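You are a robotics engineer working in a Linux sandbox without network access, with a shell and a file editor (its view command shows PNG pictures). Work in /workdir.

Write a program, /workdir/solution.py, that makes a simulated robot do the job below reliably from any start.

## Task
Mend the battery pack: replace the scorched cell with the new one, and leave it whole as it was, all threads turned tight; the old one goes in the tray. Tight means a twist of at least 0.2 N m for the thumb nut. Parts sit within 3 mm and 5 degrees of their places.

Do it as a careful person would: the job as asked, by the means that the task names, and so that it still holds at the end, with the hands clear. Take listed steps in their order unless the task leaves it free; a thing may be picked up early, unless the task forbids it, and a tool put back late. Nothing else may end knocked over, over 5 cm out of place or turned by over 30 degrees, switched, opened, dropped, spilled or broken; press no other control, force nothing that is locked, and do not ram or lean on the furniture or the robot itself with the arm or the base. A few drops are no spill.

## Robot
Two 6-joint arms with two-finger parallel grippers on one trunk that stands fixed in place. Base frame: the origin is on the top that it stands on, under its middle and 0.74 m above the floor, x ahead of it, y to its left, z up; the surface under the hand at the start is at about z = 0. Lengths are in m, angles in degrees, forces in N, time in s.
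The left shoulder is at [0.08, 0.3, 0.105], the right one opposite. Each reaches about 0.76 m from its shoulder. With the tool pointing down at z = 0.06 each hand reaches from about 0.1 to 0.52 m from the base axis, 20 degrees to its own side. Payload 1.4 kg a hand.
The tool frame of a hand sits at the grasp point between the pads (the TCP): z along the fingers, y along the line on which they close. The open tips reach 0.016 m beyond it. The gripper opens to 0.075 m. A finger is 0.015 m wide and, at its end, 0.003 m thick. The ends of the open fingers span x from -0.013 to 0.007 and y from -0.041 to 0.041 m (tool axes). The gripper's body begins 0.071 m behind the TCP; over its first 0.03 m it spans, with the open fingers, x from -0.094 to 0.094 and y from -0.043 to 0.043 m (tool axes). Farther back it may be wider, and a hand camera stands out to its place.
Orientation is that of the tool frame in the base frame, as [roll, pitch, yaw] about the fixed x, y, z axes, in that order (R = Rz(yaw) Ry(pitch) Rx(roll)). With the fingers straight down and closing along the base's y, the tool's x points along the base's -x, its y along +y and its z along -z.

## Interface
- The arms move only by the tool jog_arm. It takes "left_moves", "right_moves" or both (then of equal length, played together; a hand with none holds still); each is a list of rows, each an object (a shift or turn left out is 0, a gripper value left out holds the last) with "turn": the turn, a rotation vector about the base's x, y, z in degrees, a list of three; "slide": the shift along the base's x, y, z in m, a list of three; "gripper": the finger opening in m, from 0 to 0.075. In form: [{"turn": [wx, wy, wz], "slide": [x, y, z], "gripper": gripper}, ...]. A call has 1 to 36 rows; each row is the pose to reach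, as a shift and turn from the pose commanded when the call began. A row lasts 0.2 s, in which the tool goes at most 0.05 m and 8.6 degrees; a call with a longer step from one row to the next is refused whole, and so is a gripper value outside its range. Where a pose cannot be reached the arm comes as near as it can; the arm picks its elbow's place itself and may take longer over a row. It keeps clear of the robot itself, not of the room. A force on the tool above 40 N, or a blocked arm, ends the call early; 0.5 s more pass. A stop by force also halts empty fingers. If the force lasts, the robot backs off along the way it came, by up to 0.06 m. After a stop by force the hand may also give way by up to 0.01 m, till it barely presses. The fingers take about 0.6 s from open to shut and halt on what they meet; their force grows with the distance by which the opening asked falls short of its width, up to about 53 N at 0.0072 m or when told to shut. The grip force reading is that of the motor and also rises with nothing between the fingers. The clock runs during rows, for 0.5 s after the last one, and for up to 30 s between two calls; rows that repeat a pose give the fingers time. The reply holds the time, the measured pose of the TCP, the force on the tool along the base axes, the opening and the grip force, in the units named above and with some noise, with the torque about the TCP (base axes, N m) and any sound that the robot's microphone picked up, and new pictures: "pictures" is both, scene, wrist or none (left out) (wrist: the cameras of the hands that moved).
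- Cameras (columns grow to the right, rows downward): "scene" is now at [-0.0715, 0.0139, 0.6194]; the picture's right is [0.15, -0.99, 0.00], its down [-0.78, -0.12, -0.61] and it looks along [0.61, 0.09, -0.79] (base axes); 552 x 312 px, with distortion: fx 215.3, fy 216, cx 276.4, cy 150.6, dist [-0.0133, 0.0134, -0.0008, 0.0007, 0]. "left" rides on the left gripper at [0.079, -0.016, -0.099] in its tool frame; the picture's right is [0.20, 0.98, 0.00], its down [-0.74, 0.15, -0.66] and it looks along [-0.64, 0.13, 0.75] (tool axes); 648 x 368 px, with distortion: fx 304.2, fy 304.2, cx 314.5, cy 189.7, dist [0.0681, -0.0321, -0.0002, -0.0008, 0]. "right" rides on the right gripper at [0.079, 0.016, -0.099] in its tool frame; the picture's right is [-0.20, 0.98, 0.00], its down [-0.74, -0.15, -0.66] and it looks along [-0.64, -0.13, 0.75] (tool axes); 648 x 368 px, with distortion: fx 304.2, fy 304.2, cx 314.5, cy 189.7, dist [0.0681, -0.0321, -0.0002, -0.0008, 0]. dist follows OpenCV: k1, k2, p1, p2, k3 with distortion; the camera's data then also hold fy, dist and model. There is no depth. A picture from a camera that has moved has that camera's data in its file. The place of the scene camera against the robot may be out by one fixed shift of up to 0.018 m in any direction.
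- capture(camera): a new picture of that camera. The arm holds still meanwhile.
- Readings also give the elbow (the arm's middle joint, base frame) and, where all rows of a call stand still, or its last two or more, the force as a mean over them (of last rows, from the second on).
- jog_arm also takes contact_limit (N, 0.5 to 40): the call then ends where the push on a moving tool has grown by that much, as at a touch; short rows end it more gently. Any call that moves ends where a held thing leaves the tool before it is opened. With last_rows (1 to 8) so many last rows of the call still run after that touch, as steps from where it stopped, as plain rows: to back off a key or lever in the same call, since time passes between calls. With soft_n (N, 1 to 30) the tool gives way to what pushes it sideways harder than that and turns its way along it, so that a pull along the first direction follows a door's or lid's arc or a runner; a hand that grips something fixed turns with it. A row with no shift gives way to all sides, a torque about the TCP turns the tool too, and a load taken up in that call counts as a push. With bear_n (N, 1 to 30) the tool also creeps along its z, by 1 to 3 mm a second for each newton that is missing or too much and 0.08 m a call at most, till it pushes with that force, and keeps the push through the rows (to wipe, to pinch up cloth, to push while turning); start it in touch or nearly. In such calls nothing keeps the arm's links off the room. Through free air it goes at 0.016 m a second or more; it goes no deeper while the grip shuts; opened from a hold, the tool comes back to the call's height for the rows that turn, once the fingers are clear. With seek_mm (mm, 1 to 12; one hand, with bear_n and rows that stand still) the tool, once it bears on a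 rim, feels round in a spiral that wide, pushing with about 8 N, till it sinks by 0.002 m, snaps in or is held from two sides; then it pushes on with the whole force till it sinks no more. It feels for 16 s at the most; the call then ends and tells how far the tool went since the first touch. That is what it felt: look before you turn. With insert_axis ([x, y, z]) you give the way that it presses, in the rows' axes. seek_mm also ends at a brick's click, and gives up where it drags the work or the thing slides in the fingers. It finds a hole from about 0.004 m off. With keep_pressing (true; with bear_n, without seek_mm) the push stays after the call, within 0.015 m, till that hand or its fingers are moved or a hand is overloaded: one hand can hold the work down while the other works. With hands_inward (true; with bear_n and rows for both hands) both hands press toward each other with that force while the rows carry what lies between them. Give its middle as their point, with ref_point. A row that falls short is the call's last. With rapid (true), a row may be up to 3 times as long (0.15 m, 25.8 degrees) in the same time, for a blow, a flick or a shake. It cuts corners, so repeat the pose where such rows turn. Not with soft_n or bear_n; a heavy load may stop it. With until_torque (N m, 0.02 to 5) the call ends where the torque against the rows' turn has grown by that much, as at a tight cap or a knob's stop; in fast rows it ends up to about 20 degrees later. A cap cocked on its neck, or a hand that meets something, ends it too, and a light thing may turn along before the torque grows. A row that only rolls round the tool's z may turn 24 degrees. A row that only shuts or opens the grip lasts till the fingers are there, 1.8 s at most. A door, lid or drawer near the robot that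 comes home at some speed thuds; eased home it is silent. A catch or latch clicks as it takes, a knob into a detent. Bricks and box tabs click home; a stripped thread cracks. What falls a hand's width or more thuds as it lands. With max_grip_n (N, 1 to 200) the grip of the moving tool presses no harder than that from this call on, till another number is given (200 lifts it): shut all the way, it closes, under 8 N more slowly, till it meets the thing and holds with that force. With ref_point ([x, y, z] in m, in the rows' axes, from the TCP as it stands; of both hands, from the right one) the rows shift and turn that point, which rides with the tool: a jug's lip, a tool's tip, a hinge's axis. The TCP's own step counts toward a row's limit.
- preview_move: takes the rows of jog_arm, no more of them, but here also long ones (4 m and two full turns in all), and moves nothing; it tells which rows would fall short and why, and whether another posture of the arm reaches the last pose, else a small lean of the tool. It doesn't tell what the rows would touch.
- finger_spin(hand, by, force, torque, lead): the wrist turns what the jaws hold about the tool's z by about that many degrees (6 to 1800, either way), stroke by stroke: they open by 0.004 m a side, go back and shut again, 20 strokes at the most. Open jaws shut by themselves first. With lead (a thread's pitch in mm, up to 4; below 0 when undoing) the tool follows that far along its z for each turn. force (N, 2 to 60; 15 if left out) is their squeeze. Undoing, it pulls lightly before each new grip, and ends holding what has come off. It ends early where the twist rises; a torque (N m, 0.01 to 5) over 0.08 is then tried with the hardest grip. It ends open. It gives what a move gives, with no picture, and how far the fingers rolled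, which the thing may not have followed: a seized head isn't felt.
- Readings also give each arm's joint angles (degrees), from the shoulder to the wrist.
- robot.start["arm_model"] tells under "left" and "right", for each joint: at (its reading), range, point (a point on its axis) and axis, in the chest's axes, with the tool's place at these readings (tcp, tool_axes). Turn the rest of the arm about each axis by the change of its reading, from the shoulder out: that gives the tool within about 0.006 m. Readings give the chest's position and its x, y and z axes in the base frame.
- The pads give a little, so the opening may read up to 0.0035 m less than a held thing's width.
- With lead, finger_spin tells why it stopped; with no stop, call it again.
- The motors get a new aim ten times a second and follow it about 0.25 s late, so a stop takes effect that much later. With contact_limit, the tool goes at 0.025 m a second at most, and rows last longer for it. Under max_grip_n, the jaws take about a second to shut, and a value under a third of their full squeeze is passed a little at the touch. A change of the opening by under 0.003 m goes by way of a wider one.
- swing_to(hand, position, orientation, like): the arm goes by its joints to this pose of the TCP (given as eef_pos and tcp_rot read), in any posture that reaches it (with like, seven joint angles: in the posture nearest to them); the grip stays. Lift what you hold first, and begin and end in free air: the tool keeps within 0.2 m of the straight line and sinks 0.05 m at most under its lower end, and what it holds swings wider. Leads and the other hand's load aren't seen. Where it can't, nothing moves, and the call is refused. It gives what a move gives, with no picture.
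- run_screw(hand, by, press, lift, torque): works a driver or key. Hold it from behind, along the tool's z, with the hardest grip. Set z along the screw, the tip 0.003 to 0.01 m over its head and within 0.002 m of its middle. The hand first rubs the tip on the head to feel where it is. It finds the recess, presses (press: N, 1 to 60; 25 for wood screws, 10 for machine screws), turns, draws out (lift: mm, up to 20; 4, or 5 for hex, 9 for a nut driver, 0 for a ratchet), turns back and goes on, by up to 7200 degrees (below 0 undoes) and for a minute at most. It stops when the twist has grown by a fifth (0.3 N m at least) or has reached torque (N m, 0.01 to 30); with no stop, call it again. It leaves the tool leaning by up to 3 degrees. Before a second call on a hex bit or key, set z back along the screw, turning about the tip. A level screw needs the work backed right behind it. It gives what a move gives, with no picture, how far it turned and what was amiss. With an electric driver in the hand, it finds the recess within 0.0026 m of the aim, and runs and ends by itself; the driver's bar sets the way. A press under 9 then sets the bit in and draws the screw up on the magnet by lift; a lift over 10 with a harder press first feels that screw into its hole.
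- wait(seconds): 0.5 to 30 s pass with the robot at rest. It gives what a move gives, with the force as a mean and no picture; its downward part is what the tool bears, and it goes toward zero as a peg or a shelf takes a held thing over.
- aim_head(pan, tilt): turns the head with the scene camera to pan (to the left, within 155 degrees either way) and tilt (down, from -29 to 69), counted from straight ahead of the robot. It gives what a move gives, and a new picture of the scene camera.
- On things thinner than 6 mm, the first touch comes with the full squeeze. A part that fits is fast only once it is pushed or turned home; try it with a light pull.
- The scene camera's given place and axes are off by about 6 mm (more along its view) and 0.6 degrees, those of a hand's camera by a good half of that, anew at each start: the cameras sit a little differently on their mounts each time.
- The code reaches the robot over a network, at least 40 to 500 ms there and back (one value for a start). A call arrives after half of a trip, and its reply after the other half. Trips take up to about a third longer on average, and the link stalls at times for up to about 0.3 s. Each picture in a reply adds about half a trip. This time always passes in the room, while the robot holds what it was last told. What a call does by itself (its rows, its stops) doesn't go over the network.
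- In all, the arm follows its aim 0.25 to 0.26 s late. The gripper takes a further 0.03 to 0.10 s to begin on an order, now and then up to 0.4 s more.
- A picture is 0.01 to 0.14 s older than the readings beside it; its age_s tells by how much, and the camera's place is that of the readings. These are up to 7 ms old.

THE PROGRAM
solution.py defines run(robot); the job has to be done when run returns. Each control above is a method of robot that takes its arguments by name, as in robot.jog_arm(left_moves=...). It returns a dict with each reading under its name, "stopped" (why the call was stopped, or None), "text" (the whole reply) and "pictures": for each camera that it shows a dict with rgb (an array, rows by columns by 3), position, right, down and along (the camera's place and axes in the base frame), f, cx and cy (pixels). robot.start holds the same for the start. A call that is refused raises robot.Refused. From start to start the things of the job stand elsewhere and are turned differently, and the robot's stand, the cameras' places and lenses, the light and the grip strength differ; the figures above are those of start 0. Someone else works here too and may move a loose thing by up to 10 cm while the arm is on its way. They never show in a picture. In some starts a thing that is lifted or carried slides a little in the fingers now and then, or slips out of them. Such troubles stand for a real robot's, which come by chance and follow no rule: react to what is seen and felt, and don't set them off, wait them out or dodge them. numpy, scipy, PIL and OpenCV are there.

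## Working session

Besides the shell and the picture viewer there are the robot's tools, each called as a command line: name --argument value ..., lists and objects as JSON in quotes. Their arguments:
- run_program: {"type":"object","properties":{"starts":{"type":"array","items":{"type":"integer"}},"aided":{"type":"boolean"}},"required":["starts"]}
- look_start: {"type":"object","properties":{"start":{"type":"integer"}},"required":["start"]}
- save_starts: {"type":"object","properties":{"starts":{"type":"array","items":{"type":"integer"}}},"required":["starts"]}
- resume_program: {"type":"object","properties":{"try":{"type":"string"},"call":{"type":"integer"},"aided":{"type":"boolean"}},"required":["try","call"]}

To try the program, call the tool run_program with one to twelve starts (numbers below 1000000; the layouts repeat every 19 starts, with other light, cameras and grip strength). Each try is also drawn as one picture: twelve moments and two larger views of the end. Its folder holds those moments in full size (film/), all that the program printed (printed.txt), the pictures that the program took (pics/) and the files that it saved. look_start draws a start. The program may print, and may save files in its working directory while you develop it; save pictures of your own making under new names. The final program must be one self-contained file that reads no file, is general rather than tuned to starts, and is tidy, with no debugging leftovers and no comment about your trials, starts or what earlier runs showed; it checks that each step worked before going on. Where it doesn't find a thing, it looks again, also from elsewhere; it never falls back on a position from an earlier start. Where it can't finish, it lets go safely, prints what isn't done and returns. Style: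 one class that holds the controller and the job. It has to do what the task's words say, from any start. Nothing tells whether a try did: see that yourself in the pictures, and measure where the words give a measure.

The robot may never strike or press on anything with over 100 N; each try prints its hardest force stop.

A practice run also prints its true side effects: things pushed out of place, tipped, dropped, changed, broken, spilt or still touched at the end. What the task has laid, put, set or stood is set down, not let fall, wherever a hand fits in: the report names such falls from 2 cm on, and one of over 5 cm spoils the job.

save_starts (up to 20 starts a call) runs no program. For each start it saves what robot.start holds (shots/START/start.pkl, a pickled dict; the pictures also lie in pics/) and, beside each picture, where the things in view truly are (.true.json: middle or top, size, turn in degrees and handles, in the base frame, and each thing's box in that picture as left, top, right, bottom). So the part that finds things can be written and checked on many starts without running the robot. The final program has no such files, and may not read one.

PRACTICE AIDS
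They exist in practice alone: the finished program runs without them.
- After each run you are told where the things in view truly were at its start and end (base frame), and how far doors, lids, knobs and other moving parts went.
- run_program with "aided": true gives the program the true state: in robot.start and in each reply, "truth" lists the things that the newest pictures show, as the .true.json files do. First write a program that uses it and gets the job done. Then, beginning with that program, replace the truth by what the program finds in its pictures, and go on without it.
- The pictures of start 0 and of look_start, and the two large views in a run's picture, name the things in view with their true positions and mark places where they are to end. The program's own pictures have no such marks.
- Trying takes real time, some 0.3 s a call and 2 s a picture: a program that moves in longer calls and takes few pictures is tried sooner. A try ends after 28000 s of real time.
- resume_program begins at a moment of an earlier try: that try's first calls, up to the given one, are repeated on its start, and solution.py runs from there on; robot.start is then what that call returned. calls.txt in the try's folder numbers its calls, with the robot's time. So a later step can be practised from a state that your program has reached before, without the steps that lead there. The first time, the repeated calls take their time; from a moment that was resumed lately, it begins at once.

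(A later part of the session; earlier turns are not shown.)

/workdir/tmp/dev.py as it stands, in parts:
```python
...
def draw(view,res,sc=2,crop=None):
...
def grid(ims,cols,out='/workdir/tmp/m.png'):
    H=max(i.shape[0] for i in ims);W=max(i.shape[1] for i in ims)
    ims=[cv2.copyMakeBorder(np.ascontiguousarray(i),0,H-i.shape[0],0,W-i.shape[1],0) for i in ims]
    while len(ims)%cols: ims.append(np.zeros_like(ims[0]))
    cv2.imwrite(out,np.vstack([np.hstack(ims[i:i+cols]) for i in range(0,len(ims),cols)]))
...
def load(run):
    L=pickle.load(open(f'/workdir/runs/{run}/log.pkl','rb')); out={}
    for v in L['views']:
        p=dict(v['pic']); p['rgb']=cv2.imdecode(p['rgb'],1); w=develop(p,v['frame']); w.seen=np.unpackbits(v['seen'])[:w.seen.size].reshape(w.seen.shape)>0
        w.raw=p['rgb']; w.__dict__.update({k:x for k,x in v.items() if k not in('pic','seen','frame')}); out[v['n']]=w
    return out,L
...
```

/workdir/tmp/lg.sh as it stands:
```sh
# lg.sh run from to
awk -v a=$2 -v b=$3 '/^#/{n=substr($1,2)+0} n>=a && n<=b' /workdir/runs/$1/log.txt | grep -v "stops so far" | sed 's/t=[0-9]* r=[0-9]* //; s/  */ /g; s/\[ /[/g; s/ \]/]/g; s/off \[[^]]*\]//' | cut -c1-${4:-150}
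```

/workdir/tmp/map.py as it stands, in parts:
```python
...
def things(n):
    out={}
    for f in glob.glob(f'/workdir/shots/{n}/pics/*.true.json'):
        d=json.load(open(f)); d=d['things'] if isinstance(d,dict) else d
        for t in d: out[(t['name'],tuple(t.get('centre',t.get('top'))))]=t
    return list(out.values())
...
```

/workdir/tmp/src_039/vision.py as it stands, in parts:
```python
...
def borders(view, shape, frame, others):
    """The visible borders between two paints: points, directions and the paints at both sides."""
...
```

run_program --starts '[19,21,22,23,25,26,28,31,32,33,34,36]' --aided true

```text
start 19: the program ran to its end; ended at 1012 s after 269 calls; force stops 0; side effects: none; picture: runs/039_start19/film.png
truly, at the start (base frame, m): pack base middle [0.35, -0.027, 0.047], turned -120.0 degrees; cell middle [0.472, 0.365, 0.033], turned -21.0 degrees; cell middle [0.321, -0.077, 0.038], turned -120.0 degrees; cell spacer middle [0.35, -0.027, 0.067], turned -120.0 degrees; contact board middle [0.35, -0.027, 0.081], turned -120.0 degrees; thumb nut middle [0.391, 0.044, 0.083], turned -120.0 degrees; thumb nut middle [0.309, -0.098, 0.083], turned -120.0 degrees; pack scrap top [0.415, 0.207, 0.004], turned 18.0 degrees; tray middle [0.415, 0.207, 0.018], turned 18.0 degrees; cell holder middle [0.573, 0.361, 0.012], turned -135.0 degrees; leaflet middle [0.574, -0.082, 0.133], turned -143.0 degrees
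truly, at the end (base frame, m): pack base middle [0.293, 0.021, 0.047], turned -132.0 degrees; cell middle [0.254, -0.021, 0.039], turned -133.0 degrees; cell spacer middle [0.315, 0.244, 0.006], turned -153.0 degrees; thumb nut middle [0.258, 0.161, 0.008], turned -107.0 degrees; thumb nut middle [0.157, 0.063, 0.008], turned 93.0 degrees; leaflet middle [0.574, -0.082, 0.133], turned -143.0 degrees
Trying again: the lid slipped out of the fingers | Trying again: the lid can't be found | Trying again: the lid can't be found | Trying again: the lid can't be found | Stopped, as the lid can't be found. Not done: take off the board and s

start 21: the program ran to its end; ended at 3126 s after 1188 calls; force stops 0; side effects: none; picture: runs/039_start21/film.png
truly, at the start (base frame, m): pack base middle [0.406, -0.234, 0.047], turned -142.0 degrees; cell middle [0.451, -0.199, 0.038], turned -142.0 degrees; cell middle [0.433, -0.213, 0.038], turned -142.0 degrees; cell middle [0.415, -0.227, 0.038], turned -142.0 degrees; cell middle [0.13, -0.108, 0.033], turned 125.0 degrees; cell middle [0.379, -0.256, 0.038], turned -142.0 degrees; cell middle [0.36, -0.27, 0.038], turned -142.0 degrees; cell spacer middle [0.406, -0.234, 0.067], turned -142.0 degrees; contact board middle [0.406, -0.234, 0.081], turned -142.0 degrees; thumb nut middle [0.47, -0.184, 0.083], turned -142.0 degrees; thumb nut middle [0.341, -0.285, 0.083], turned -142.0 degrees; scorched cell middle [0.397, -0.242, 0.038], turned -142.0 degrees; pack scrap top [0.304, 0.021, 0.004], turned -45.0 degrees; tray middle [0.304, 0.021, 0.018], turned -45.0 degrees; cell holder middle [0.17, -0.028, 0.012], turned -45.0 degrees; leaflet middle [0.683, -0.121, 0.133], turned -58.0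 degrees
truly, at the end (base frame, m): pack base middle [0.37, -0.387, 0.047], turned 169.0 degrees; cell middle [0.359, -0.385, 0.039], turned 68.0 degrees; cell middle [0.336, -0.381, 0.039], turned 170.0 degrees; cell middle [0.313, -0.376, 0.039], turned 171.0 degrees; cell spacer middle [0.37, -0.388, 0.069], turned 169.0 degrees; contact board middle [0.37, -0.388, 0.083], turned 169.0 degrees; thumb nut middle [0.451, -0.403, 0.083], turned 143.0 degrees; thumb nut middle [0.29, -0.372, 0.088], turned 43.0 degrees; scorched cell middle [0.302, 0.026, 0.037], turned 139.0 degrees; pack scrap top [0.304, 0.021, 0.004], turned -45.0 degrees; tray middle [0.304, 0.021, 0.018], turned -45.0 degrees; cell holder middle [0.17, -0.028, 0.012], turned -45.0 degrees
ut 1 slipped out of the fingers | Trying again: the nut 1 doesn't reach its seat | Trying again: the nut 1 doesn't reach its seat | Trying again: the nut 1 doesn't reach its seat | Trying again: the nut 1 doesn't reach its seat | Stopped, as the nut 1 doesn't reach its seat. Not done: tighten the se

start 22: the program ran to its end; ended at 615 s after 219 calls; force stops 0; side effects: none; picture: runs/039_start22/film.png
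truly, at the start (base frame, m): pack base middle [0.347, -0.276, 0.047], turned -48.0 degrees; cell middle [0.329, -0.14, 0.033], turned 104.0 degrees; cell spacer middle [0.347, -0.276, 0.067], turned -48.0 degrees; contact board middle [0.347, -0.276, 0.081], turned -48.0 degrees; thumb nut middle [0.292, -0.215, 0.083], turned -48.0 degrees; thumb nut middle [0.402, -0.336, 0.083], turned -48.0 degrees; pack scrap top [0.304, 0.021, 0.004], turned -45.0 degrees; tray middle [0.304, 0.021, 0.018], turned -45.0 degrees; cell holder middle [0.17, -0.028, 0.012], turned -45.0 degrees; leaflet middle [0.706, -0.157, 0.133], turned -63.0 degrees
truly, at the end (base frame, m): pack base middle [0.301, -0.271, 0.047], turned -45.0 degrees; cell spacer middle [0.3, -0.271, 0.068], turned -45.0 degrees; contact board middle [0.301, -0.271, 0.081], turned -45.0 degrees; thumb nut middle [0.277, -0.195, 0.011], turned -84.0 degrees; cell holder middle [0.17, -0.028, 0.012], turned -45.0 degrees; tray middle [0.304, 0.021, 0.018], turned -45.0 degrees
ying again: the new cell slipped out of the fingers | Trying again: the nut 0 slipped out of the fingers | Trying again: the nut 0 can't be found | Trying again: the nut 0 can't be found | Trying again: the nut 0 can't be found | Stopped, as the nut 0 can't be found. Not done: take off the first nut

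start 23: the program ran to its end; ended at 705 s after 264 calls; force stops 0; side effects: none; picture: runs/039_start23/film.png
truly, at the start (base frame, m): pack base middle [0.426, -0.246, 0.047], turned -23.0 degrees; cell middle [0.373, -0.224, 0.038], turned -23.0 degrees; cell middle [0.394, -0.233, 0.038], turned -23.0 degrees; cell middle [0.415, -0.242, 0.038], turned -23.0 degrees; cell middle [0.245, -0.194, 0.033], turned 30.0 degrees; cell middle [0.458, -0.259, 0.038], turned -23.0 degrees; cell middle [0.479, -0.268, 0.038], turned -23.0 degrees; cell spacer middle [0.426, -0.246, 0.067], turned -23.0 degrees; contact board middle [0.426, -0.246, 0.081], turned -23.0 degrees; thumb nut middle [0.35, -0.214, 0.083], turned -23.0 degrees; thumb nut middle [0.501, -0.278, 0.083], turned -23.0 degrees; scorched cell middle [0.437, -0.251, 0.038], turned -23.0 degrees; pack scrap top [0.331, -0.008, 0.004], turned 125.0 degrees; tray middle [0.331, -0.008, 0.018], turned 125.0 degrees; cell holder middle [0.099, 0.042, 0.012], turned -45.0 degrees; leaflet middle [0.576, 0.035, 0.133], turned -46.0 degrees
truly, at the end (base frame, m): pack base middle [0.37, -0.254, 0.047], turned -17.0 degrees; cell middle [0.314, -0.237, 0.039], turned -16.0 degrees; cell middle [0.337, -0.244, 0.039], turned -16.0 degrees; cell middle [0.359, -0.251, 0.039], turned -16.0 degrees; cell middle [0.284, -0.359, 0.033], turned -20.0 degrees; cell middle [0.403, -0.264, 0.039], turned -17.0 degrees; cell middle [0.425, -0.27, 0.039], turned -17.0 degrees; cell spacer middle [0.394, -0.119, 0.006], turned 22.0 degrees; contact board middle [0.389, -0.111, 0.02], turned 21.0 degrees; thumb nut middle [0.216, -0.143, 0.008], turned -32.0 degrees; thumb nut middle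 [0.467, -0.084, 0.022], turned 87.0 degrees; scorched cell middle [0.093, -0.127, 0.009], turned -90.0 degrees; pack scrap top [0.331, -0.008, 0.004], turned 125.0 degrees; cell holder middle [0.099, 0.042, 0.012], turned -45.0 degrees; tray middle [0.331, -0.008, 0.018], turned 125.0 degrees; leaflet middle [0.576, 0.035, 0.133], turned -46.0 degrees
n: the nut 1 can't be found | Trying again: the old cell slipped out of the fingers | Trying again: the fingers missed the old cell | Trying again: the fingers missed the old cell | Trying again: the fingers missed the old cell | Stopped, as the fingers missed the old cell. Not done: put the scorche

start 25: the program ran to its end; ended at 2027 s after 288 calls; force stops 0; side effects: none; picture: runs/039_start25/film.png
truly, at the start (base frame, m): pack base middle [0.423, -0.157, 0.047], turned -39.0 degrees; cell middle [0.378, -0.121, 0.038], turned -39.0 degrees; cell middle [0.396, -0.136, 0.038], turned -39.0 degrees; cell middle [0.414, -0.15, 0.038], turned -39.0 degrees; cell middle [0.231, -0.295, 0.033], turned -59.0 degrees; cell middle [0.45, -0.179, 0.038], turned -39.0 degrees; cell middle [0.468, -0.193, 0.038], turned -39.0 degrees; cell spacer middle [0.423, -0.157, 0.067], turned -39.0 degrees; contact board middle [0.423, -0.157, 0.081], turned -39.0 degrees; thumb nut middle [0.359, -0.106, 0.083], turned -39.0 degrees; thumb nut middle [0.487, -0.209, 0.083], turned -39.0 degrees; scorched cell middle [0.432, -0.164, 0.038], turned -39.0 degrees; pack scrap top [0.304, 0.021, 0.004], turned -45.0 degrees; tray middle [0.304, 0.021, 0.018], turned -45.0 degrees; cell holder middle [0.17, -0.028, 0.012], turned -45.0 degrees; leaflet middle [0.664, -0.077, 0.133], turned -40.0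 degrees
truly, at the end (base frame, m): cell middle [0.261, -0.343, 0.033], turned 40.0 degrees; thumb nut middle [0.259, -0.222, 0.008], turned -31.0 degrees; cell holder middle [0.17, -0.028, 0.012], turned -45.0 degrees; tray middle [0.304, 0.021, 0.018], turned -45.0 degrees
Trying again: the lid slipped out of the fingers | Trying again: the pack can't be found | Trying again: the pack can't be found | Trying again: the pack can't be found | Trying again: the pack can't be found | Stopped, as the pack can't be found. Not done: put the scorched cell i

start 26: the program ran to its end; ended at 1272 s after 468 calls; force stops 0; side effects: none; picture: runs/039_start26/film.png
truly, at the start (base frame, m): pack base middle [0.434, -0.23, 0.047], turned -79.0 degrees; cell middle [0.424, -0.174, 0.038], turned -79.0 degrees; cell middle [0.428, -0.196, 0.038], turned -79.0 degrees; cell middle [0.432, -0.219, 0.038], turned -79.0 degrees; cell middle [0.187, -0.181, 0.033], turned 102.0 degrees; cell middle [0.441, -0.264, 0.038], turned -79.0 degrees; cell middle [0.445, -0.287, 0.038], turned -79.0 degrees; cell spacer middle [0.434, -0.23, 0.067], turned -79.0 degrees; contact board middle [0.434, -0.23, 0.081], turned -79.0 degrees; thumb nut middle [0.419, -0.15, 0.083], turned -79.0 degrees; thumb nut middle [0.45, -0.311, 0.083], turned -79.0 degrees; scorched cell middle [0.437, -0.242, 0.038], turned -79.0 degrees; pack scrap top [0.339, 0.057, 0.004], turned -45.0 degrees; tray middle [0.339, 0.057, 0.018], turned -45.0 degrees; cell holder middle [0.205, 0.007, 0.012], turned -45.0 degrees; leaflet middle [0.691, -0.015, 0.133], turned -45.0 degrees
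truly, at the end (base frame, m): pack base middle [0.437, -0.232, 0.047], turned -80.0 degrees; cell middle [0.426, -0.175, 0.038], turned -80.0 degrees; cell middle [0.43, -0.198, 0.038], turned -79.0 degrees; cell middle [0.435, -0.221, 0.038], turned -79.0 degrees; cell middle [0.438, -0.243, 0.038], turned -175.0 degrees; cell middle [0.443, -0.266, 0.038], turned -80.0 degrees; cell middle [0.447, -0.288, 0.038], turned -79.0 degrees; cell spacer middle [0.436, -0.232, 0.067], turned -80.0 degrees; contact board middle [0.436, -0.232, 0.081], turned -80.0 degrees; thumb nut middle [0.422, -0.151, 0.083], turned 129.0 degrees; thumb nut middle [0.451, -0.312, 0.083], turned -90.0 degrees; scorched cell middle [0.339, 0.057, 0.037], turned 60.0 degrees; pack scrap top [0.339, 0.057, 0.004], turned -45.0 degrees; tray middle [0.339, 0.057, 0.018], turned -45.0 degrees; cell holder middle [0.205, 0.007, 0.012], turned -45.0 degrees; leaflet middle [0.691, -0.015, 0.133], turned -45.0 degrees
Trying again: the lid slipped out of the fingers | The pack is mended.

start 28: the program ran to its end; ended at 857 s after 312 calls; force stops 0; side effects: none; picture: runs/039_start28/film.png
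truly, at the start (base frame, m): pack base middle [0.378, -0.263, 0.047], turned -3.0 degrees; cell middle [0.123, -0.15, 0.033], turned -90.0 degrees; cell spacer middle [0.378, -0.263, 0.067], turned -3.0 degrees; contact board middle [0.378, -0.263, 0.081], turned -3.0 degrees; thumb nut middle [0.296, -0.259, 0.083], turned -3.0 degrees; thumb nut middle [0.46, -0.266, 0.083], turned -3.0 degrees; pack scrap top [0.313, -0.016, 0.004], turned 155.0 degrees; tray middle [0.313, -0.016, 0.018], turned 155.0 degrees; cell holder middle [0.134, 0.007, 0.012], turned -45.0 degrees; leaflet middle [0.641, -0.023, 0.133], turned -48.0 degrees
truly, at the end (base frame, m): pack base middle [0.321, -0.254, 0.047], turned -15.0 degrees; cell spacer middle [0.321, -0.255, 0.067], turned -15.0 degrees; contact board middle [0.322, -0.255, 0.081], turned -15.0 degrees; thumb nut middle [0.242, -0.233, 0.083], turned 60.0 degrees; thumb nut middle [0.619, -0.201, 0.013], turned 40.0 degrees; scorched cell middle [0.312, -0.009, 0.037], turned 156.0 degrees; pack scrap top [0.313, -0.016, 0.004], turned 155.0 degrees; tray middle [0.313, -0.016, 0.018], turned 155.0 degrees; leaflet middle [0.641, -0.023, 0.133], turned -48.0 degrees; cell holder middle [0.134, 0.007, 0.012], turned -45.0 degrees
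t 1 slipped out of the fingers | Trying again: the nut 1 slipped out of the fingers | Trying again: the hand can't get at the nut 1 | Trying again: the hand can't get at the nut 1 | Trying again: the hand can't get at the nut 1 | Stopped, as the hand can't get at the nut 1. Not done: fit the second

start 31: the program ran to its end; ended at 120 s after 46 calls; force stops 0; side effects: none; picture: runs/039_start31/film.png
truly, at the start (base frame, m): pack base middle [0.261, -0.038, 0.047], turned -90.0 degrees; cell middle [0.26, 0.02, 0.038], turned -90.0 degrees; cell middle [0.261, -0.003, 0.038], turned -90.0 degrees; cell middle [0.261, -0.026, 0.038], turned -90.0 degrees; cell middle [0.365, 0.064, 0.033], turned 83.0 degrees; cell middle [0.261, -0.072, 0.038], turned -90.0 degrees; cell middle [0.261, -0.095, 0.038], turned -90.0 degrees; cell spacer middle [0.261, -0.038, 0.067], turned -90.0 degrees; contact board middle [0.261, -0.038, 0.081], turned -90.0 degrees; thumb nut middle [0.26, 0.044, 0.083], turned -90.0 degrees; thumb nut middle [0.261, -0.12, 0.083], turned -90.0 degrees; scorched cell middle [0.261, -0.049, 0.038], turned -90.0 degrees; pack scrap top [0.552, 0.156, 0.004], turned -135.0 degrees; cell holder middle [0.502, 0.29, 0.012], turned -135.0 degrees; tray middle [0.552, 0.156, 0.018], turned -135.0 degrees; leaflet middle [0.558, -0.124, 0.133], turned -136.0 degrees
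truly, at the end (base frame, m): pack base middle [0.221, 0.083, 0.047], turned -90.0 degrees; cell middle [0.221, 0.141, 0.038], turned -90.0 degrees; cell middle [0.221, 0.118, 0.038], turned -90.0 degrees; cell middle [0.221, 0.095, 0.038], turned -90.0 degrees; cell middle [0.407, 0.086, 0.009], turned 72.0 degrees; cell middle [0.221, 0.049, 0.038], turned -90.0 degrees; cell middle [0.221, 0.026, 0.038], turned -90.0 degrees; cell spacer middle [0.221, 0.083, 0.067], turned -90.0 degrees; contact board middle [0.221, 0.083, 0.081], turned -90.0 degrees; thumb nut middle [0.221, 0.165, 0.083], turned -90.0 degrees; thumb nut middle [0.22, 0.001, 0.083], turned -90.0 degrees; scorched cell middle [0.221, 0.072, 0.038], turned -90.0 degrees; pack scrap top [0.552, 0.156, 0.004], turned -135.0 degrees; tray middle [0.552, 0.156, 0.018], turned -135.0 degrees; cell holder middle [0.502, 0.29, 0.012], turned -135.0 degrees; leaflet middle [0.558, -0.124, 0.133], turned -136.0 degrees
Trying again: the new cell slipped out of the fingers | Trying again: the hand can't get at the new cell | Trying again: the hand can't get at the new cell | Trying again: the hand can't get at the new cell | Stopped, as the hand can't get at the new cell. Not done: stand the ne

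start 32: the program ran to its end; ended at 740 s after 248 calls; force stops 0; side effects: none; picture: runs/039_start32/film.png
truly, at the start (base frame, m): pack base middle [0.455, -0.243, 0.047], turned -58.0 degrees; cell middle [0.425, -0.194, 0.038], turned -58.0 degrees; cell middle [0.437, -0.213, 0.038], turned -58.0 degrees; cell middle [0.449, -0.233, 0.038], turned -58.0 degrees; cell middle [0.332, -0.163, 0.033], turned -51.0 degrees; cell middle [0.474, -0.272, 0.038], turned -58.0 degrees; cell middle [0.486, -0.292, 0.038], turned -58.0 degrees; cell spacer middle [0.455, -0.243, 0.067], turned -58.0 degrees; contact board middle [0.455, -0.243, 0.081], turned -58.0 degrees; thumb nut middle [0.412, -0.173, 0.083], turned -58.0 degrees; thumb nut middle [0.498, -0.313, 0.083], turned -58.0 degrees; scorched cell middle [0.461, -0.253, 0.038], turned -58.0 degrees; pack scrap top [0.339, 0.057, 0.004], turned -45.0 degrees; tray middle [0.339, 0.057, 0.018], turned -45.0 degrees; leaflet middle [0.641, -0.12, 0.133], turned -48.0 degrees; cell holder middle [0.205, 0.007, 0.012], turned -45.0 degrees
truly, at the end (base frame, m): thumb nut middle [0.297, -0.208, 0.008], turned -60.0 degrees; thumb nut middle [0.379, -0.373, 0.089], turned 30.0 degrees; pack scrap top [0.339, 0.057, 0.004], turned -45.0 degrees; tray middle [0.339, 0.057, 0.018], turned -45.0 degrees; cell holder middle [0.205, 0.007, 0.012], turned -45.0 degrees; leaflet middle [0.641, -0.12, 0.133], turned -48.0 degrees
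Trying again: the nut 0 slipped out of the fingers | Trying again: the nut 1 slipped out of the fingers | Trying again: the nut 1 can't be found | Trying again: the nut 1 can't be found | Trying again: the nut 1 can't be found | Stopped, as the nut 1 can't be found. Not done: take off the second nu

start 33: the program ran to its end; ended at 785 s after 289 calls; force stops 0; side effects: pack nut1 on the floor; picture: runs/039_start33/film.png
truly, at the start (base frame, m): pack base middle [0.439, -0.197, 0.047], turned -21.0 degrees; cell middle [0.386, -0.176, 0.038], turned -21.0 degrees; cell middle [0.407, -0.185, 0.038], turned -21.0 degrees; cell middle [0.429, -0.193, 0.038], turned -21.0 degrees; cell middle [0.245, -0.172, 0.033], turned -71.0 degrees; cell middle [0.472, -0.209, 0.038], turned -21.0 degrees; cell spacer middle [0.439, -0.197, 0.067], turned -21.0 degrees; contact board middle [0.439, -0.197, 0.081], turned -21.0 degrees; thumb nut middle [0.363, -0.168, 0.083], turned -21.0 degrees; thumb nut middle [0.516, -0.226, 0.083], turned -21.0 degrees; scorched cell middle [0.45, -0.201, 0.038], turned -21.0 degrees; pack scrap top [0.343, 0.001, 0.004], turned 133.0 degrees; tray middle [0.343, 0.001, 0.018], turned 133.0 degrees; cell holder middle [0.205, 0.007, 0.012], turned -45.0 degrees; leaflet middle [0.729, -0.099, 0.133], turned -38.0 degrees
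truly, at the end (base frame, m): pack base middle [0.32, -0.277, 0.047], turned -13.0 degrees; cell middle [0.264, -0.264, 0.039], turned -13.0 degrees; cell middle [0.286, -0.269, 0.039], turned -13.0 degrees; cell middle [0.308, -0.275, 0.039], turned -13.0 degrees; cell middle [0.331, -0.28, 0.039], turned -99.0 degrees; cell middle [0.353, -0.285, 0.039], turned -13.0 degrees; cell middle [0.376, -0.291, 0.039], turned -13.0 degrees; cell spacer middle [0.308, -0.318, 0.006], turned -15.0 degrees; contact board middle [0.309, -0.317, 0.02], turned -15.0 degrees; thumb nut middle [0.508, -0.104, 0.013], turned 123.0 degrees; scorched cell middle [0.339, -0.001, 0.037], turned 157.0 degrees; pack scrap top [0.343, 0.001, 0.004], turned 133.0 degrees; tray middle [0.343, 0.001, 0.018], turned 133.0 degrees; cell holder middle [0.205, 0.007, 0.012], turned -45.0 degrees
can't be found | Trying again: the lid slipped out of the fingers | Trying again: there is no better place for the pack | Trying again: there is no better place for the pack | Trying again: there is no better place for the pack | Stopped, as there is no better place for the pack. Not done: fit the s

start 34: the program ran to its end; ended at 1189 s after 442 calls; force stops 0; side effects: none; picture: runs/039_start34/film.png
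truly, at the start (base frame, m): pack base middle [0.303, -0.221, 0.047], turned -42.0 degrees; cell middle [0.317, -0.057, 0.033], turned 15.0 degrees; cell spacer middle [0.303, -0.221, 0.067], turned -42.0 degrees; contact board middle [0.303, -0.221, 0.081], turned -42.0 degrees; thumb nut middle [0.243, -0.166, 0.083], turned -42.0 degrees; thumb nut middle [0.364, -0.276, 0.083], turned -42.0 degrees; pack scrap top [0.407, -0.159, 0.004], turned 127.0 degrees; tray middle [0.407, -0.159, 0.018], turned 127.0 degrees; cell holder middle [0.134, 0.007, 0.012], turned -45.0 degrees; leaflet middle [0.652, -0.07, 0.133], turned -44.0 degrees
truly, at the end (base frame, m): pack base middle [0.302, -0.225, 0.047], turned -46.0 degrees; cell middle [0.262, -0.184, 0.038], turned -45.0 degrees; cell middle [0.278, -0.2, 0.038], turned -46.0 degrees; cell middle [0.294, -0.217, 0.038], turned -46.0 degrees; cell middle [0.31, -0.234, 0.038], turned 143.0 degrees; cell middle [0.326, -0.25, 0.038], turned -46.0 degrees; cell middle [0.341, -0.266, 0.038], turned -45.0 degrees; cell spacer middle [0.302, -0.225, 0.067], turned -46.0 degrees; contact board middle [0.302, -0.225, 0.081], turned -46.0 degrees; thumb nut middle [0.246, -0.166, 0.083], turned -169.0 degrees; thumb nut middle [0.359, -0.284, 0.083], turned -176.0 degrees; scorched cell middle [0.409, -0.156, 0.037], turned 133.0 degrees; pack scrap top [0.41, -0.155, 0.004], turned 125.0 degrees; tray middle [0.41, -0.155, 0.018], turned 125.0 degrees; cell holder middle [0.134, 0.007, 0.012], turned -45.0 degrees; leaflet middle [0.652, -0.07, 0.133], turned -44.0 degrees
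The pack is mended.

start 36: the program ran to its end; ended at 650 s after 222 calls; force stops 0; side effects: none; picture: runs/039_start36/film.png
truly, at the start (base frame, m): pack base middle [0.385, -0.178, 0.047], turned -141.0 degrees; cell middle [0.43, -0.142, 0.038], turned -141.0 degrees; cell middle [0.412, -0.157, 0.038], turned -141.0 degrees; cell middle [0.394, -0.171, 0.038], turned -141.0 degrees; cell middle [0.258, -0.152, 0.033], turned -74.0 degrees; cell middle [0.358, -0.2, 0.038], turned -141.0 degrees; cell middle [0.34, -0.214, 0.038], turned -141.0 degrees; cell spacer middle [0.385, -0.178, 0.067], turned -141.0 degrees; contact board middle [0.385, -0.178, 0.081], turned -141.0 degrees; thumb nut middle [0.449, -0.127, 0.083], turned -141.0 degrees; thumb nut middle [0.321, -0.23, 0.083], turned -141.0 degrees; scorched cell middle [0.376, -0.186, 0.038], turned -141.0 degrees; pack scrap top [0.43, 0.15, 0.004], turned -90.0 degrees; cell holder middle [0.3, 0.21, 0.012], turned -90.0 degrees; tray middle [0.43, 0.15, 0.018], turned -90.0 degrees; leaflet middle [0.602, -0.157, 0.133], turned -88.0 degrees
truly, at the end (base frame, m): pack base middle [0.328, -0.233, 0.047], turned -145.0 degrees; cell middle [0.375, -0.2, 0.039], turned -145.0 degrees; cell middle [0.356, -0.213, 0.039], turned -145.0 degrees; cell middle [0.337, -0.226, 0.039], turned -145.0 degrees; cell middle [0.32, -0.1, 0.009], turned -63.0 degrees; cell middle [0.3, -0.253, 0.039], turned -145.0 degrees; cell middle [0.281, -0.266, 0.039], turned -145.0 degrees; cell spacer middle [0.256, -0.128, 0.006], turned -110.0 degrees; contact board middle [0.195, -0.104, 0.008], turned -110.0 degrees; thumb nut middle [0.332, -0.063, 0.008], turned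 146.0 degrees; thumb nut middle [0.336, -0.357, 0.008], turned 163.0 degrees; scorched cell middle [0.433, 0.157, 0.037], turned 45.0 degrees; pack scrap top [0.43, 0.15, 0.004], turned -90.0 degrees; cell holder middle [0.3, 0.21, 0.012], turned -90.0 degrees; tray middle [0.43, 0.15, 0.018], turned -90.0 degrees; leaflet middle [0.602, -0.157, 0.133], turned -88.0 degrees
out of the fingers | Trying again: the new cell slipped out of the fingers | Trying again: the hand can't get at the new cell | Trying again: the hand can't get at the new cell | Trying again: the hand can't get at the new cell | Stopped, as the hand can't get at the new cell. Not done: fit the new
```

```bash
cd /workdir; for r in runs/039_start*; do echo "== ${r#runs/039_}"; grep -h "^DROP\|Trying\|mended\|Stopped" $r/log.txt | grep -v "slipped" | uniq | sed 's/  */ /g; s/\[ /[/g; s/\.0//g; s/\. / /g; s/\.\]/]/g; s/Trying again: /   ! /; s/. Not done.*//' | tr -d "'" | cut -c1-170; done
```

```text
== start19
DROP #151 lid take_lid_off from [395 238 130] off seat [98 219 69] -> [(cell spacer, [315, 244, 6], tilt, 180, in pack, [-177, -140, 6])]
   ! the lid cant be found
Stopped, as the lid cant be foun
== start21
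DROP #141 nut 1 take_nut_off from [220 -191 148] off seat [-66 100 67] -> [(thumb nut, [243, -220, 8], tilt, 0, in pack, [71, -83, 8])]
DROP #273 nut 1 fit_nut from [287 -290 146] off seat [0 0 66] -> [(thumb nut, [416, -191, 83], tilt, 0, in pack, [-80, -3, 83])]
   ! the nut 1 doesnt reach its seat
Stopped, as the nut 1 doesnt reach its sea
== start22
DROP #33 new cell stand_up from [444 -220 138] off seat [133 65 100] -> [(cell, [444, -224, 9], tilt, 90, in pack, [56, 139, 9])]
DROP #109 nut 0 take_nut_off from [271 -204 152] off seat [28 10 71] -> [(thumb nut, [277, -195, 11], tilt, 164, in pack, [-72, 38, 11])]
   ! the nut 0 cant be found
Stopped, as the nut 0 cant be foun
== start23
DROP #33 new cell stand_up from [289 -166 173] off seat [-89 86 134] -> [(cell, [325, -175, 12], tilt, 84, in pack, [-68, 49, 12])]
DROP #146 nut 1 take_nut_off from [452 -278 105] off seat [3 0 24] -> [(thumb nut, [449, -277, 89], tilt, 0, in pack, [81, 0, 89])]
   ! the nut 1 cant be found
DROP #210 old cell discard_old_cell from [385 -151 171] off seat [3 107 133] -> [(scorched cell, [477, -234, 9], tilt, 90, in pack, [96, 50, 9])]
   ! the fingers missed the old cell
Stopped, as the fingers missed the old cel
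== start25
DROP #145 lid take_lid_off from [383 -181 138] off seat [1 -0 77] -> [(cell spacer, [380, -183, 67], tilt, 0, in pack, [1, -3, 67])]
   ! the pack cant be found
Stopped, as the pack cant be foun
== start26
DROP #208 lid fit_lid from [442 -381 83] off seat [88 -142 23] -> [(cell spacer, [441, -380, 6], tilt, 0, in pack, [160, 43, 6])]
The pack is mended.
== start28
DROP #34 new cell stand_up from [158 -140 10] off seat [-172 103 -28] -> [(cell, [160, -140, 9], tilt, 90, in pack, [-163, 95, 9])]
DROP #141 nut 1 take_nut_off from [291 -175 147] off seat [-114 84 66] -> [(thumb nut, [303, -190, 8], tilt, 0, in pack, [-20, 68, 8])]
DROP #281 nut 1 fit_nut from [408 -278 149] off seat [6 -0 68] -> [(thumb nut, [242, -233, 83], tilt, 0, in pack, [-84, 1, 83])]
   ! the hand cant get at the nut 1
Stopped, as the hand cant get at the nut 
== start31
DROP #33 new cell stand_up from [367 123 85] off seat [145 50 46] -> [(cell, [407, 86, 9], tilt, 90, in pack, [-1, 185, 9])]
   ! the hand cant get at the new cell
Stopped, as the hand cant get at the new cel
== start32
DROP #86 nut 0 take_nut_off from [299 -205 145] off seat [47 65 64] -> [(thumb nut, [297, -208, 8], tilt, 0, in pack, [-88, 76, 8])]
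DROP #130 nut 1 take_nut_off from [383 -374 149] off seat [1 0 68] -> [(thumb nut, [379, -373, 89], tilt, 0, in pack, [79, -1, 89])]
   ! the nut 1 cant be found
Stopped, as the nut 1 cant be foun
== start33
DROP #89 nut 0 take_nut_off from [324 -219 167] off seat [82 38 86] -> [(thumb nut, [398, -304, 83], tilt, 0, in pack, [82, 1, 83])]
DROP #136 nut 1 take_nut_off from [404 -296 144] off seat [5 -0 63] -> [(thumb nut, [508, -104, 13], tilt, 90, in pack, [143, 212, 13])]
   ! the nut 1 cant be found
DROP #278 lid fit_lid from [308 -319 99] off seat [-12 -42 39] -> [(cell spacer, [308, -318, 6], tilt, 0, in pack, [-2, -43, 6])]
   ! there is no better place for the pack
Stopped, as there is no better place for the pac
== start34
The pack is mended.
== start36
DROP #143 lid take_lid_off from [265 -113 153] off seat [-64 98 93] -> [(cell spacer, [256, -128, 6], tilt, 180, in pack, [10, -111, 6])]
DROP #198 new cell fit_new_cell from [294 -181 119] off seat [-25 38 80] -> [(cell, [356, -193, 39], tilt, 180, in pack, [-34, 0, 39])]
   ! the hand cant get at the new cell
Stopped, as the hand cant get at the new cel
```

```bash
cd /workdir; sed -n 24,38p runs/014_start1/printed.txt | sed 's/t=[0-9]* r=[0-9]* //; s/  */ /g' | cut -c1-190; python3 - <<'E'
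import pickle,numpy as np
exec(open('/workdir/tmp/dev.py').read())
for run,n0,side in (('035_start49',171,'right'),('014_start1',27,'left')):
    L=pickle.load(open(f'/workdir/runs/{run}/log.pkl','rb'))['log']; prev=None
    for n,c,k,r in L:
        if n0-1<=n<=n0 and c=='jog_arm':
            p=np.array(prev[side+'_eef_pos']); print(run,n,'t',prev['time_s'],r['time_s'],'z rows',[int((p[2]+m['slide'][2])*1000) for m in k[side+'_moves']],'end',r[side+'_eef_pos'])
            if n==n0: print(r['stopped'])
        prev=r
E
head -3 runs/014_start1/calls.txt
```

```text
#19 touch [350. 302.1 13.6] miss [ 0.1 -0.3 -3.3 -0.5 -0.5 0.2] F [-2.8, 0.8, 0.7]
#20 touch [349.9 302.4 16.4] miss [-0.9 0.4 -0.4 -0.3 -0.3 0. ] F [-0.9, 0.1, 0.4]
#21 grip 0.027 tool [350.9 302. 16.8] F [-1.9, -0.4, 1.0] [0.02, 0.03, 0.02] gap 0.0273 0.1
 truth cell(339,319,9 y29 t90)
#23 sight new cell True 0.82 102 [-1.7 -1.3 -1.1 0. 0. -0.1] at [338.3 318.7 7.9]
#24 move [331.7 330.2 20.3] miss [-1.2 -0.2 0.7 -0. 0.1 -0.1] F [-0.9, -1.5, -0.6]
#25 move [331.7 330.2 20.3] miss [ 0.1 -0.9 -1.2 0. 0.3 -0.1] F [-0.6, -0.7, 0.6]
#26 grip 0.000 tool [331.5 331. 21.4] F [-2.0, -2.3, 0.6] [0.02, -0.01, -0.01] gap 0.0168 37.6
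 !! 27 stopped in row 8 (left hand): the held thing left the tool; the commanded pose is now the measured one ['stopped in row 8 (left hand): the held thing left the tool; the commanded pose
Trying again: the new cell slipped out of the fingers
#28 grip 0.010 tool [325.3 330.5 75.4] F [-1.3, -0.7, -1.8] [-0.05, -0.04, 0.02] gap 0.0102 0.0
#29 move [325.3 330.5 115.4] miss [-0.8 -1.4 -2.1 -0.3 0.5 -0. ] F [-0.8, -1.4, -0.4]
#29 MARK take_nut_off 0
#30 travel to [311. 125. 119.] [-43. -0. 106. 72. -3. 110.] room 9 miss [ 0.6 -0.4 -0.2 0. -0.2 0.2]
#31 pack 0.84 346 [-0.3 -0.1 0.5 -0.1 -0.2 -0.3] off [0.1 0.2 3.2 2.7 0.9] at [255.8 65.1] -131.9
035_start49 170 t 462.6 470.6 z rows [96, 118, 140, 162, 184, 207, 207, 202, 205, 206, 207, 207, 208, 208, 209, 209, 209, 210, 210, 210, 210, 210, 209, 209, 209, 208, 208, 207, 207, 206, 205, 204, 203, 202, 201, 200] end [0.3394, -0.3057, 0.201]
035_start49 171 t 470.6 473.6 z rows [201, 200, 172, 148, 125, 101, 101, 106] end [0.3363, -0.3048, 0.1056]
stopped in row 8 (right hand): the held thing left the tool; the commanded pose is now the measured one
014_start1 26 t 58.7 60.3 z rows [29, 29] end [0.3327, 0.3382, 0.0295]
014_start1 27 t 60.3 62.7 z rows [54, 73, 93, 93, 88, 80, 77, 75, 74, 72, 72, 72, 72, 72, 73, 74, 75, 76, 78, 79, 81, 82, 84, 85, 86, 86, 86, 86, 86, 85, 84, 84, 87, 70, 70, 74] end [0.326, 0.3381, 0.0836]
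stopped in row 8 (left hand): the held thing left the tool; the commanded pose is now the measured one
1 0.1 s capture
2 3.5 s capture
3 7.1 s jog_arm
```

```bash
cd /workdir; bash tmp/lg.sh 039_start23 210 240 130 | grep -v "move\|truth" | head -24; echo; bash tmp/lg.sh 039_start31 33 40 130 | grep -v "move" | head; grep survey runs/039_start31/log.txt | tail -1; echo; bash tmp/lg.sh 039_start21 273 330 130 | grep -v "move\|travel" | head -30
```

```text
#211 grip 0.010 tool [379.7 -153.1 204.7] F [-3.7, -1.5, -3.4] [0.05, -0.04, -0.03] gap 0.0099 0.1
#213 sight old cell False 0.32 16 [8.9 14.9 -0. -0. 0. -0.] at [393.5 -135.6 32.5]
#214 travel to [349. -171. 147.] [25. 8. 90. 69. 2. -5.] room 47 miss [-1. -0.2 3.6 0.5 -0.8 -1.]
#215 sight old cell WIDE True 0.86 38 [96.4 -84.9 -24.1 -52.3 75.7 -35.4] at [480.9 -235.4 8.4]
#216 travel to [485. -234. 55.] [9. 44. 58. 73. 2. -2.] room 11 miss [-0.2 -3.9 -3.3 -0.2 0.5 0.1]
#217 sight old cell True 0.85 75 [0.5 -0.3 0.1 0. -0.1 0.9] at [481.5 -235.7 8.5]
#219 refine old cell 0.66 66 [-0.3 -0.2 -0. 0. -0.1 -0.2]
#222 grip 0.000 tool [487.9 -235. 20.4] F [0.5, 0.5, -0.1] [0.02, 0.03, -0.04] gap 0.0172 34.8
#223 travel to [93. -120. 41.] [99. -19. 138. 57. 2. -80.] room -1 miss [-1.5 1.7 -1.8 0.1 -0.2 0.1]
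#224 in hand old cell 0.80 47 [-1.4 0. -0.6 -0. -0.5 0.3] [5.4 0. 11.2]
#225 touch [94.6 -120. 16.2] miss [2.2 1.4 -4.4 0.3 -0.1 0.1] F [1.0, -1.6, 4.7]
#226 touch [92.3 -121.4 20.2] miss [1.1 -0.3 -0.7 -0.1 0.1 -0.] F [1.0, -1.7, -0.6]
#227 grip 0.031 tool [91.2 -121.3 20.8] F [0.8, -1.7, 0.2] [-0.02, 0.02, 0.01] gap 0.0313 0.0
 !! 229 None ["right hand out of reach, approached as far as the arm can: row 6 (row 6: the arm would meet the robot's body; short
#229 travel to [81. -120. 56.] [111. -12. 130. 68. -8. -66.] room 22 miss [-8.4 7.9 -16.6 4.3 -25.2 2.9]
#230 sight old cell True 0.94 80 [-2.2 -1.5 0.3 -0. -0. -0.2] at [97.8 -121.5 9.3]
 !! 231 None ["right hand out of reach, approached as far as the arm can: row 1 (row 1: the arm would meet the robot's body; short
#232 refine old cell 0.93 79 [0. 0.2 0.1 -0. -0. -0.]
 !! 233 None ["right hand out of reach, approached as far as the arm can: row 1 (row 1: the arm would meet the robot's body; short
 !! 234 None ["right hand out of reach, approached as far as the arm can: row 1 (row 1: the arm would meet the robot's body; short
#235 grip 0.000 tool [89.8 -127.3 73.2] F [1.2, -0.6, 0.0] [0.03, 0.01, 0.0] gap 0.0 45.7
Trying again: the fingers missed the old cell
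#236 grip 0.010 tool [89.5 -126.9 73.5] F [1.5, -1.8, -1.1] [-0.02, 0.02, 0.01] gap 0.01 0.0
 !! 238 None ["right hand out of reach, approached as far as the arm can: row 1 (row 1: the arm would meet the robot's body; short

#34 grip 0.010 tool [371. 132.1 103.] F [-1.7, -0.1, -1.5] [-0.02, -0.05, -0.04] gap 0.0098 0.1
 truth cell(221,141,38 y-90 t0) cell(221,118,38 y-90 t180) cell(407,86,9 y72 t90)
#36 sight new cell False 0.08 7 [23.8 -19.2 0.1 -0. 0. 0.] at [391.4 105.2 33.1]
#37 travel to [332. 145. 148.] [-30. 11. 86. 74. 0. 2.] room 50 miss [-0. -0.4 -1. 0.1 -0.3 -0.1]
#38 sight new cell WIDE True 0.89 64 [37.6 -35.6 -24.2 -56.4 -72.1 32.4] at [405.2 88.8 8.8]
Trying again: the hand can't get at the new cell
#39 grip 0.075 tool [332.5 144.9 148.7] F [-0.8, 1.2, -1.2] [-0.05, 0.02, 0.0] gap 0.0751 0.0
Trying again: the hand can't get at the new cell
#5 t=10 r=107 survey tray 0.94 (538,162 y36) pack 0.68 (248,-27 y-90) holder 0.77 (488,301 y50) leaflet 0.67 (477,-46 y-135) new cell 0.62 (352,72 y-6)

#274 grip 0.010 tool [286.3 -288.8 169.6] F [1.6, 0.2, 0.8] [-0.01, 0.03, -0.01] gap 0.0099 0.1
 truth nut(124,-192,8 y147 t180)
#276 sight nut 1 False 0.33 8 [5.6 19.3 0. 0. 0. -0.] at [291.5 -270.4 0.]
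#278 sight nut 1 WIDE False 0.60 15 [36.1 62.8 0. 0. -0. 94.5] at [322. -226.9 0.]
#280 sight nut 1 WIDE True 0.64 45 [-161. 95.7 -0.6 -0.2 0.1 109.5] at [125. -194. -0.6]
 !! 281 None ["right hand out of reach, approached as far as the arm can: row 30 (row 30: the arm would meet the robot's body; sho
#282 sight nut 1 False 0.60 67 [-0.5 5.8 -1.3 -0. 0.1 -0.] at [124.5 -188.2 -1.8]
#284 sight nut 1 WIDE True 0.79 71 [1.6 6. -1.5 -0.1 0. 5.6] at [126.6 -188. -2.1]
#287 refine nut 1 0.80 117 [-0.9 -0.6 -3.5 0.2 0.2 -0.]
 !! 288 None ["right hand out of reach, approached as far as the arm can: row 2 (row 2: the arm would meet the robot's body; short
 !! 289 None ["right hand out of reach, approached as far as the arm can: row 1 (row 1: the arm would meet the robot's body; short
#290 grip 0.000 tool [125.4 -189.9 24.8] F [0.2, 1.5, 1.8] [-0.06, -0.02, -0.04] gap 0.0238 34.9
 truth nut(286,-292,117 y53 t179)
#292 in hand nut 1 0.84 95 [0.4 -0. -0.8 0.1 3.3 -0.] [0.4 -0. 29.5]
#292 pack 0.90 275 [-1.9 2.1 -0.8 -0. 0.5 0.]  at [353.2 -240.4] -143.4
#296 touch [288. -288.1 115.] miss [0.4 0.4 1.4 0.1 -0.1 -0.2] F [-2.5, 1.2, -2.2]
#297 touch [287.6 -288.5 105.3] miss [0.6 0.2 1. 0.3 -0.2 -0.2] F [0.2, 0.1, -1.0]
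#298 touch [287. -288.7 103.4] miss [0.2 0.1 1. 0.1 -0. -0.1] F [-0.1, -0.8, -0.5]
#299 grip 0.036 tool [286.9 -288.9 102.4] F [-0.8, 0.1, -0.7] [-0.04, -0.04, 0.01] gap 0.0357 0.0
#300 MARK run_nut_down 1
 truth nut(285,-290,83 y54 t180)
#303 pack 0.83 765 [-1. 0.6 -0.1 -0.4 0.4 0.4]  at [353.9 -239.6] -143.4
 truth base(352,-243,47 y-143 t0) cell(398,-208,39 y-143 t0) cell(380,-222,39 y-143 t180) cell(361,-236,39 y-143 t0) cell(343,-250
#308 pack 0.80 809 [1.1 -3.7 0. -0. 0.2 -0.3]  at [354.9 -240.3] -143.1
 truth base(353,-245,47 y-143 t0) cell(399,-210,39 y-144 t0) cell(381,-224,39 y-143 t180) cell(362,-238,39 y-143 t0) cell(344,-252
#312 pack 0.82 806 [0.6 -1.8 0.2 -0.3 -0. -0.3]  at [355.3 -240.7] -143.4
 truth cell(325,-266,39 y-143 t0) nut(286,-294,83 y-45 t180)
#315 pack 0.83 791 [-1.4 0.3 -0. -0. 0.1 0.1]  at [354.8 -241.2] -143.4
 truth nut(286,-294,83 y-68 t180)
#318 pack 0.80 782 [0.2 -1.2 0.5 0. 0. -0.2]  at [354.6 -241.9] -143.5
```

```bash
cd /workdir; cat > tmp/vw2.py <<'E'
# vw2.py RUN:n ... ; believed loose things outlined
exec(open('/workdir/tmp/dev.py').read())
ims=[]; cache={}
for a in sys.argv[1:]:
    run,n=a.split(':'); 
    if run not in cache: cache[run]=load(run)[0]
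    V=cache[run]; n=min(V,key=lambda k:abs(k-int(n))); v=V[n]; rs=[]
    for name,t in v.things.items():
        if name in('tray','holder','leaflet'): continue
        e=borders(v,t.shape,t.frame,[]); rs.append(Record(edges=e,frame=t.frame,sure=np.zeros(len(e.points)),miss=np.zeros(len(e.points))))
    im=draw(v,rs,1).copy(); cv2.putText(im,'%s %d'%(run[-2:],n),(5,20),0,0.7,(255,255,0),2); ims.append(im)
grid(ims,3 if len(ims)>4 else 2)
E
python3 tmp/vw2.py 039_start23:215 039_start23:219 039_start31:38 039_start33:283 039_start21:280 039_start36:212
```

```text
bash:  7120 Killed                     python3 tmp/vw2.py 039_start23:215 039_start23:219 039_start31:38 039_start33:283 039_start21:280 039_start36:212
```

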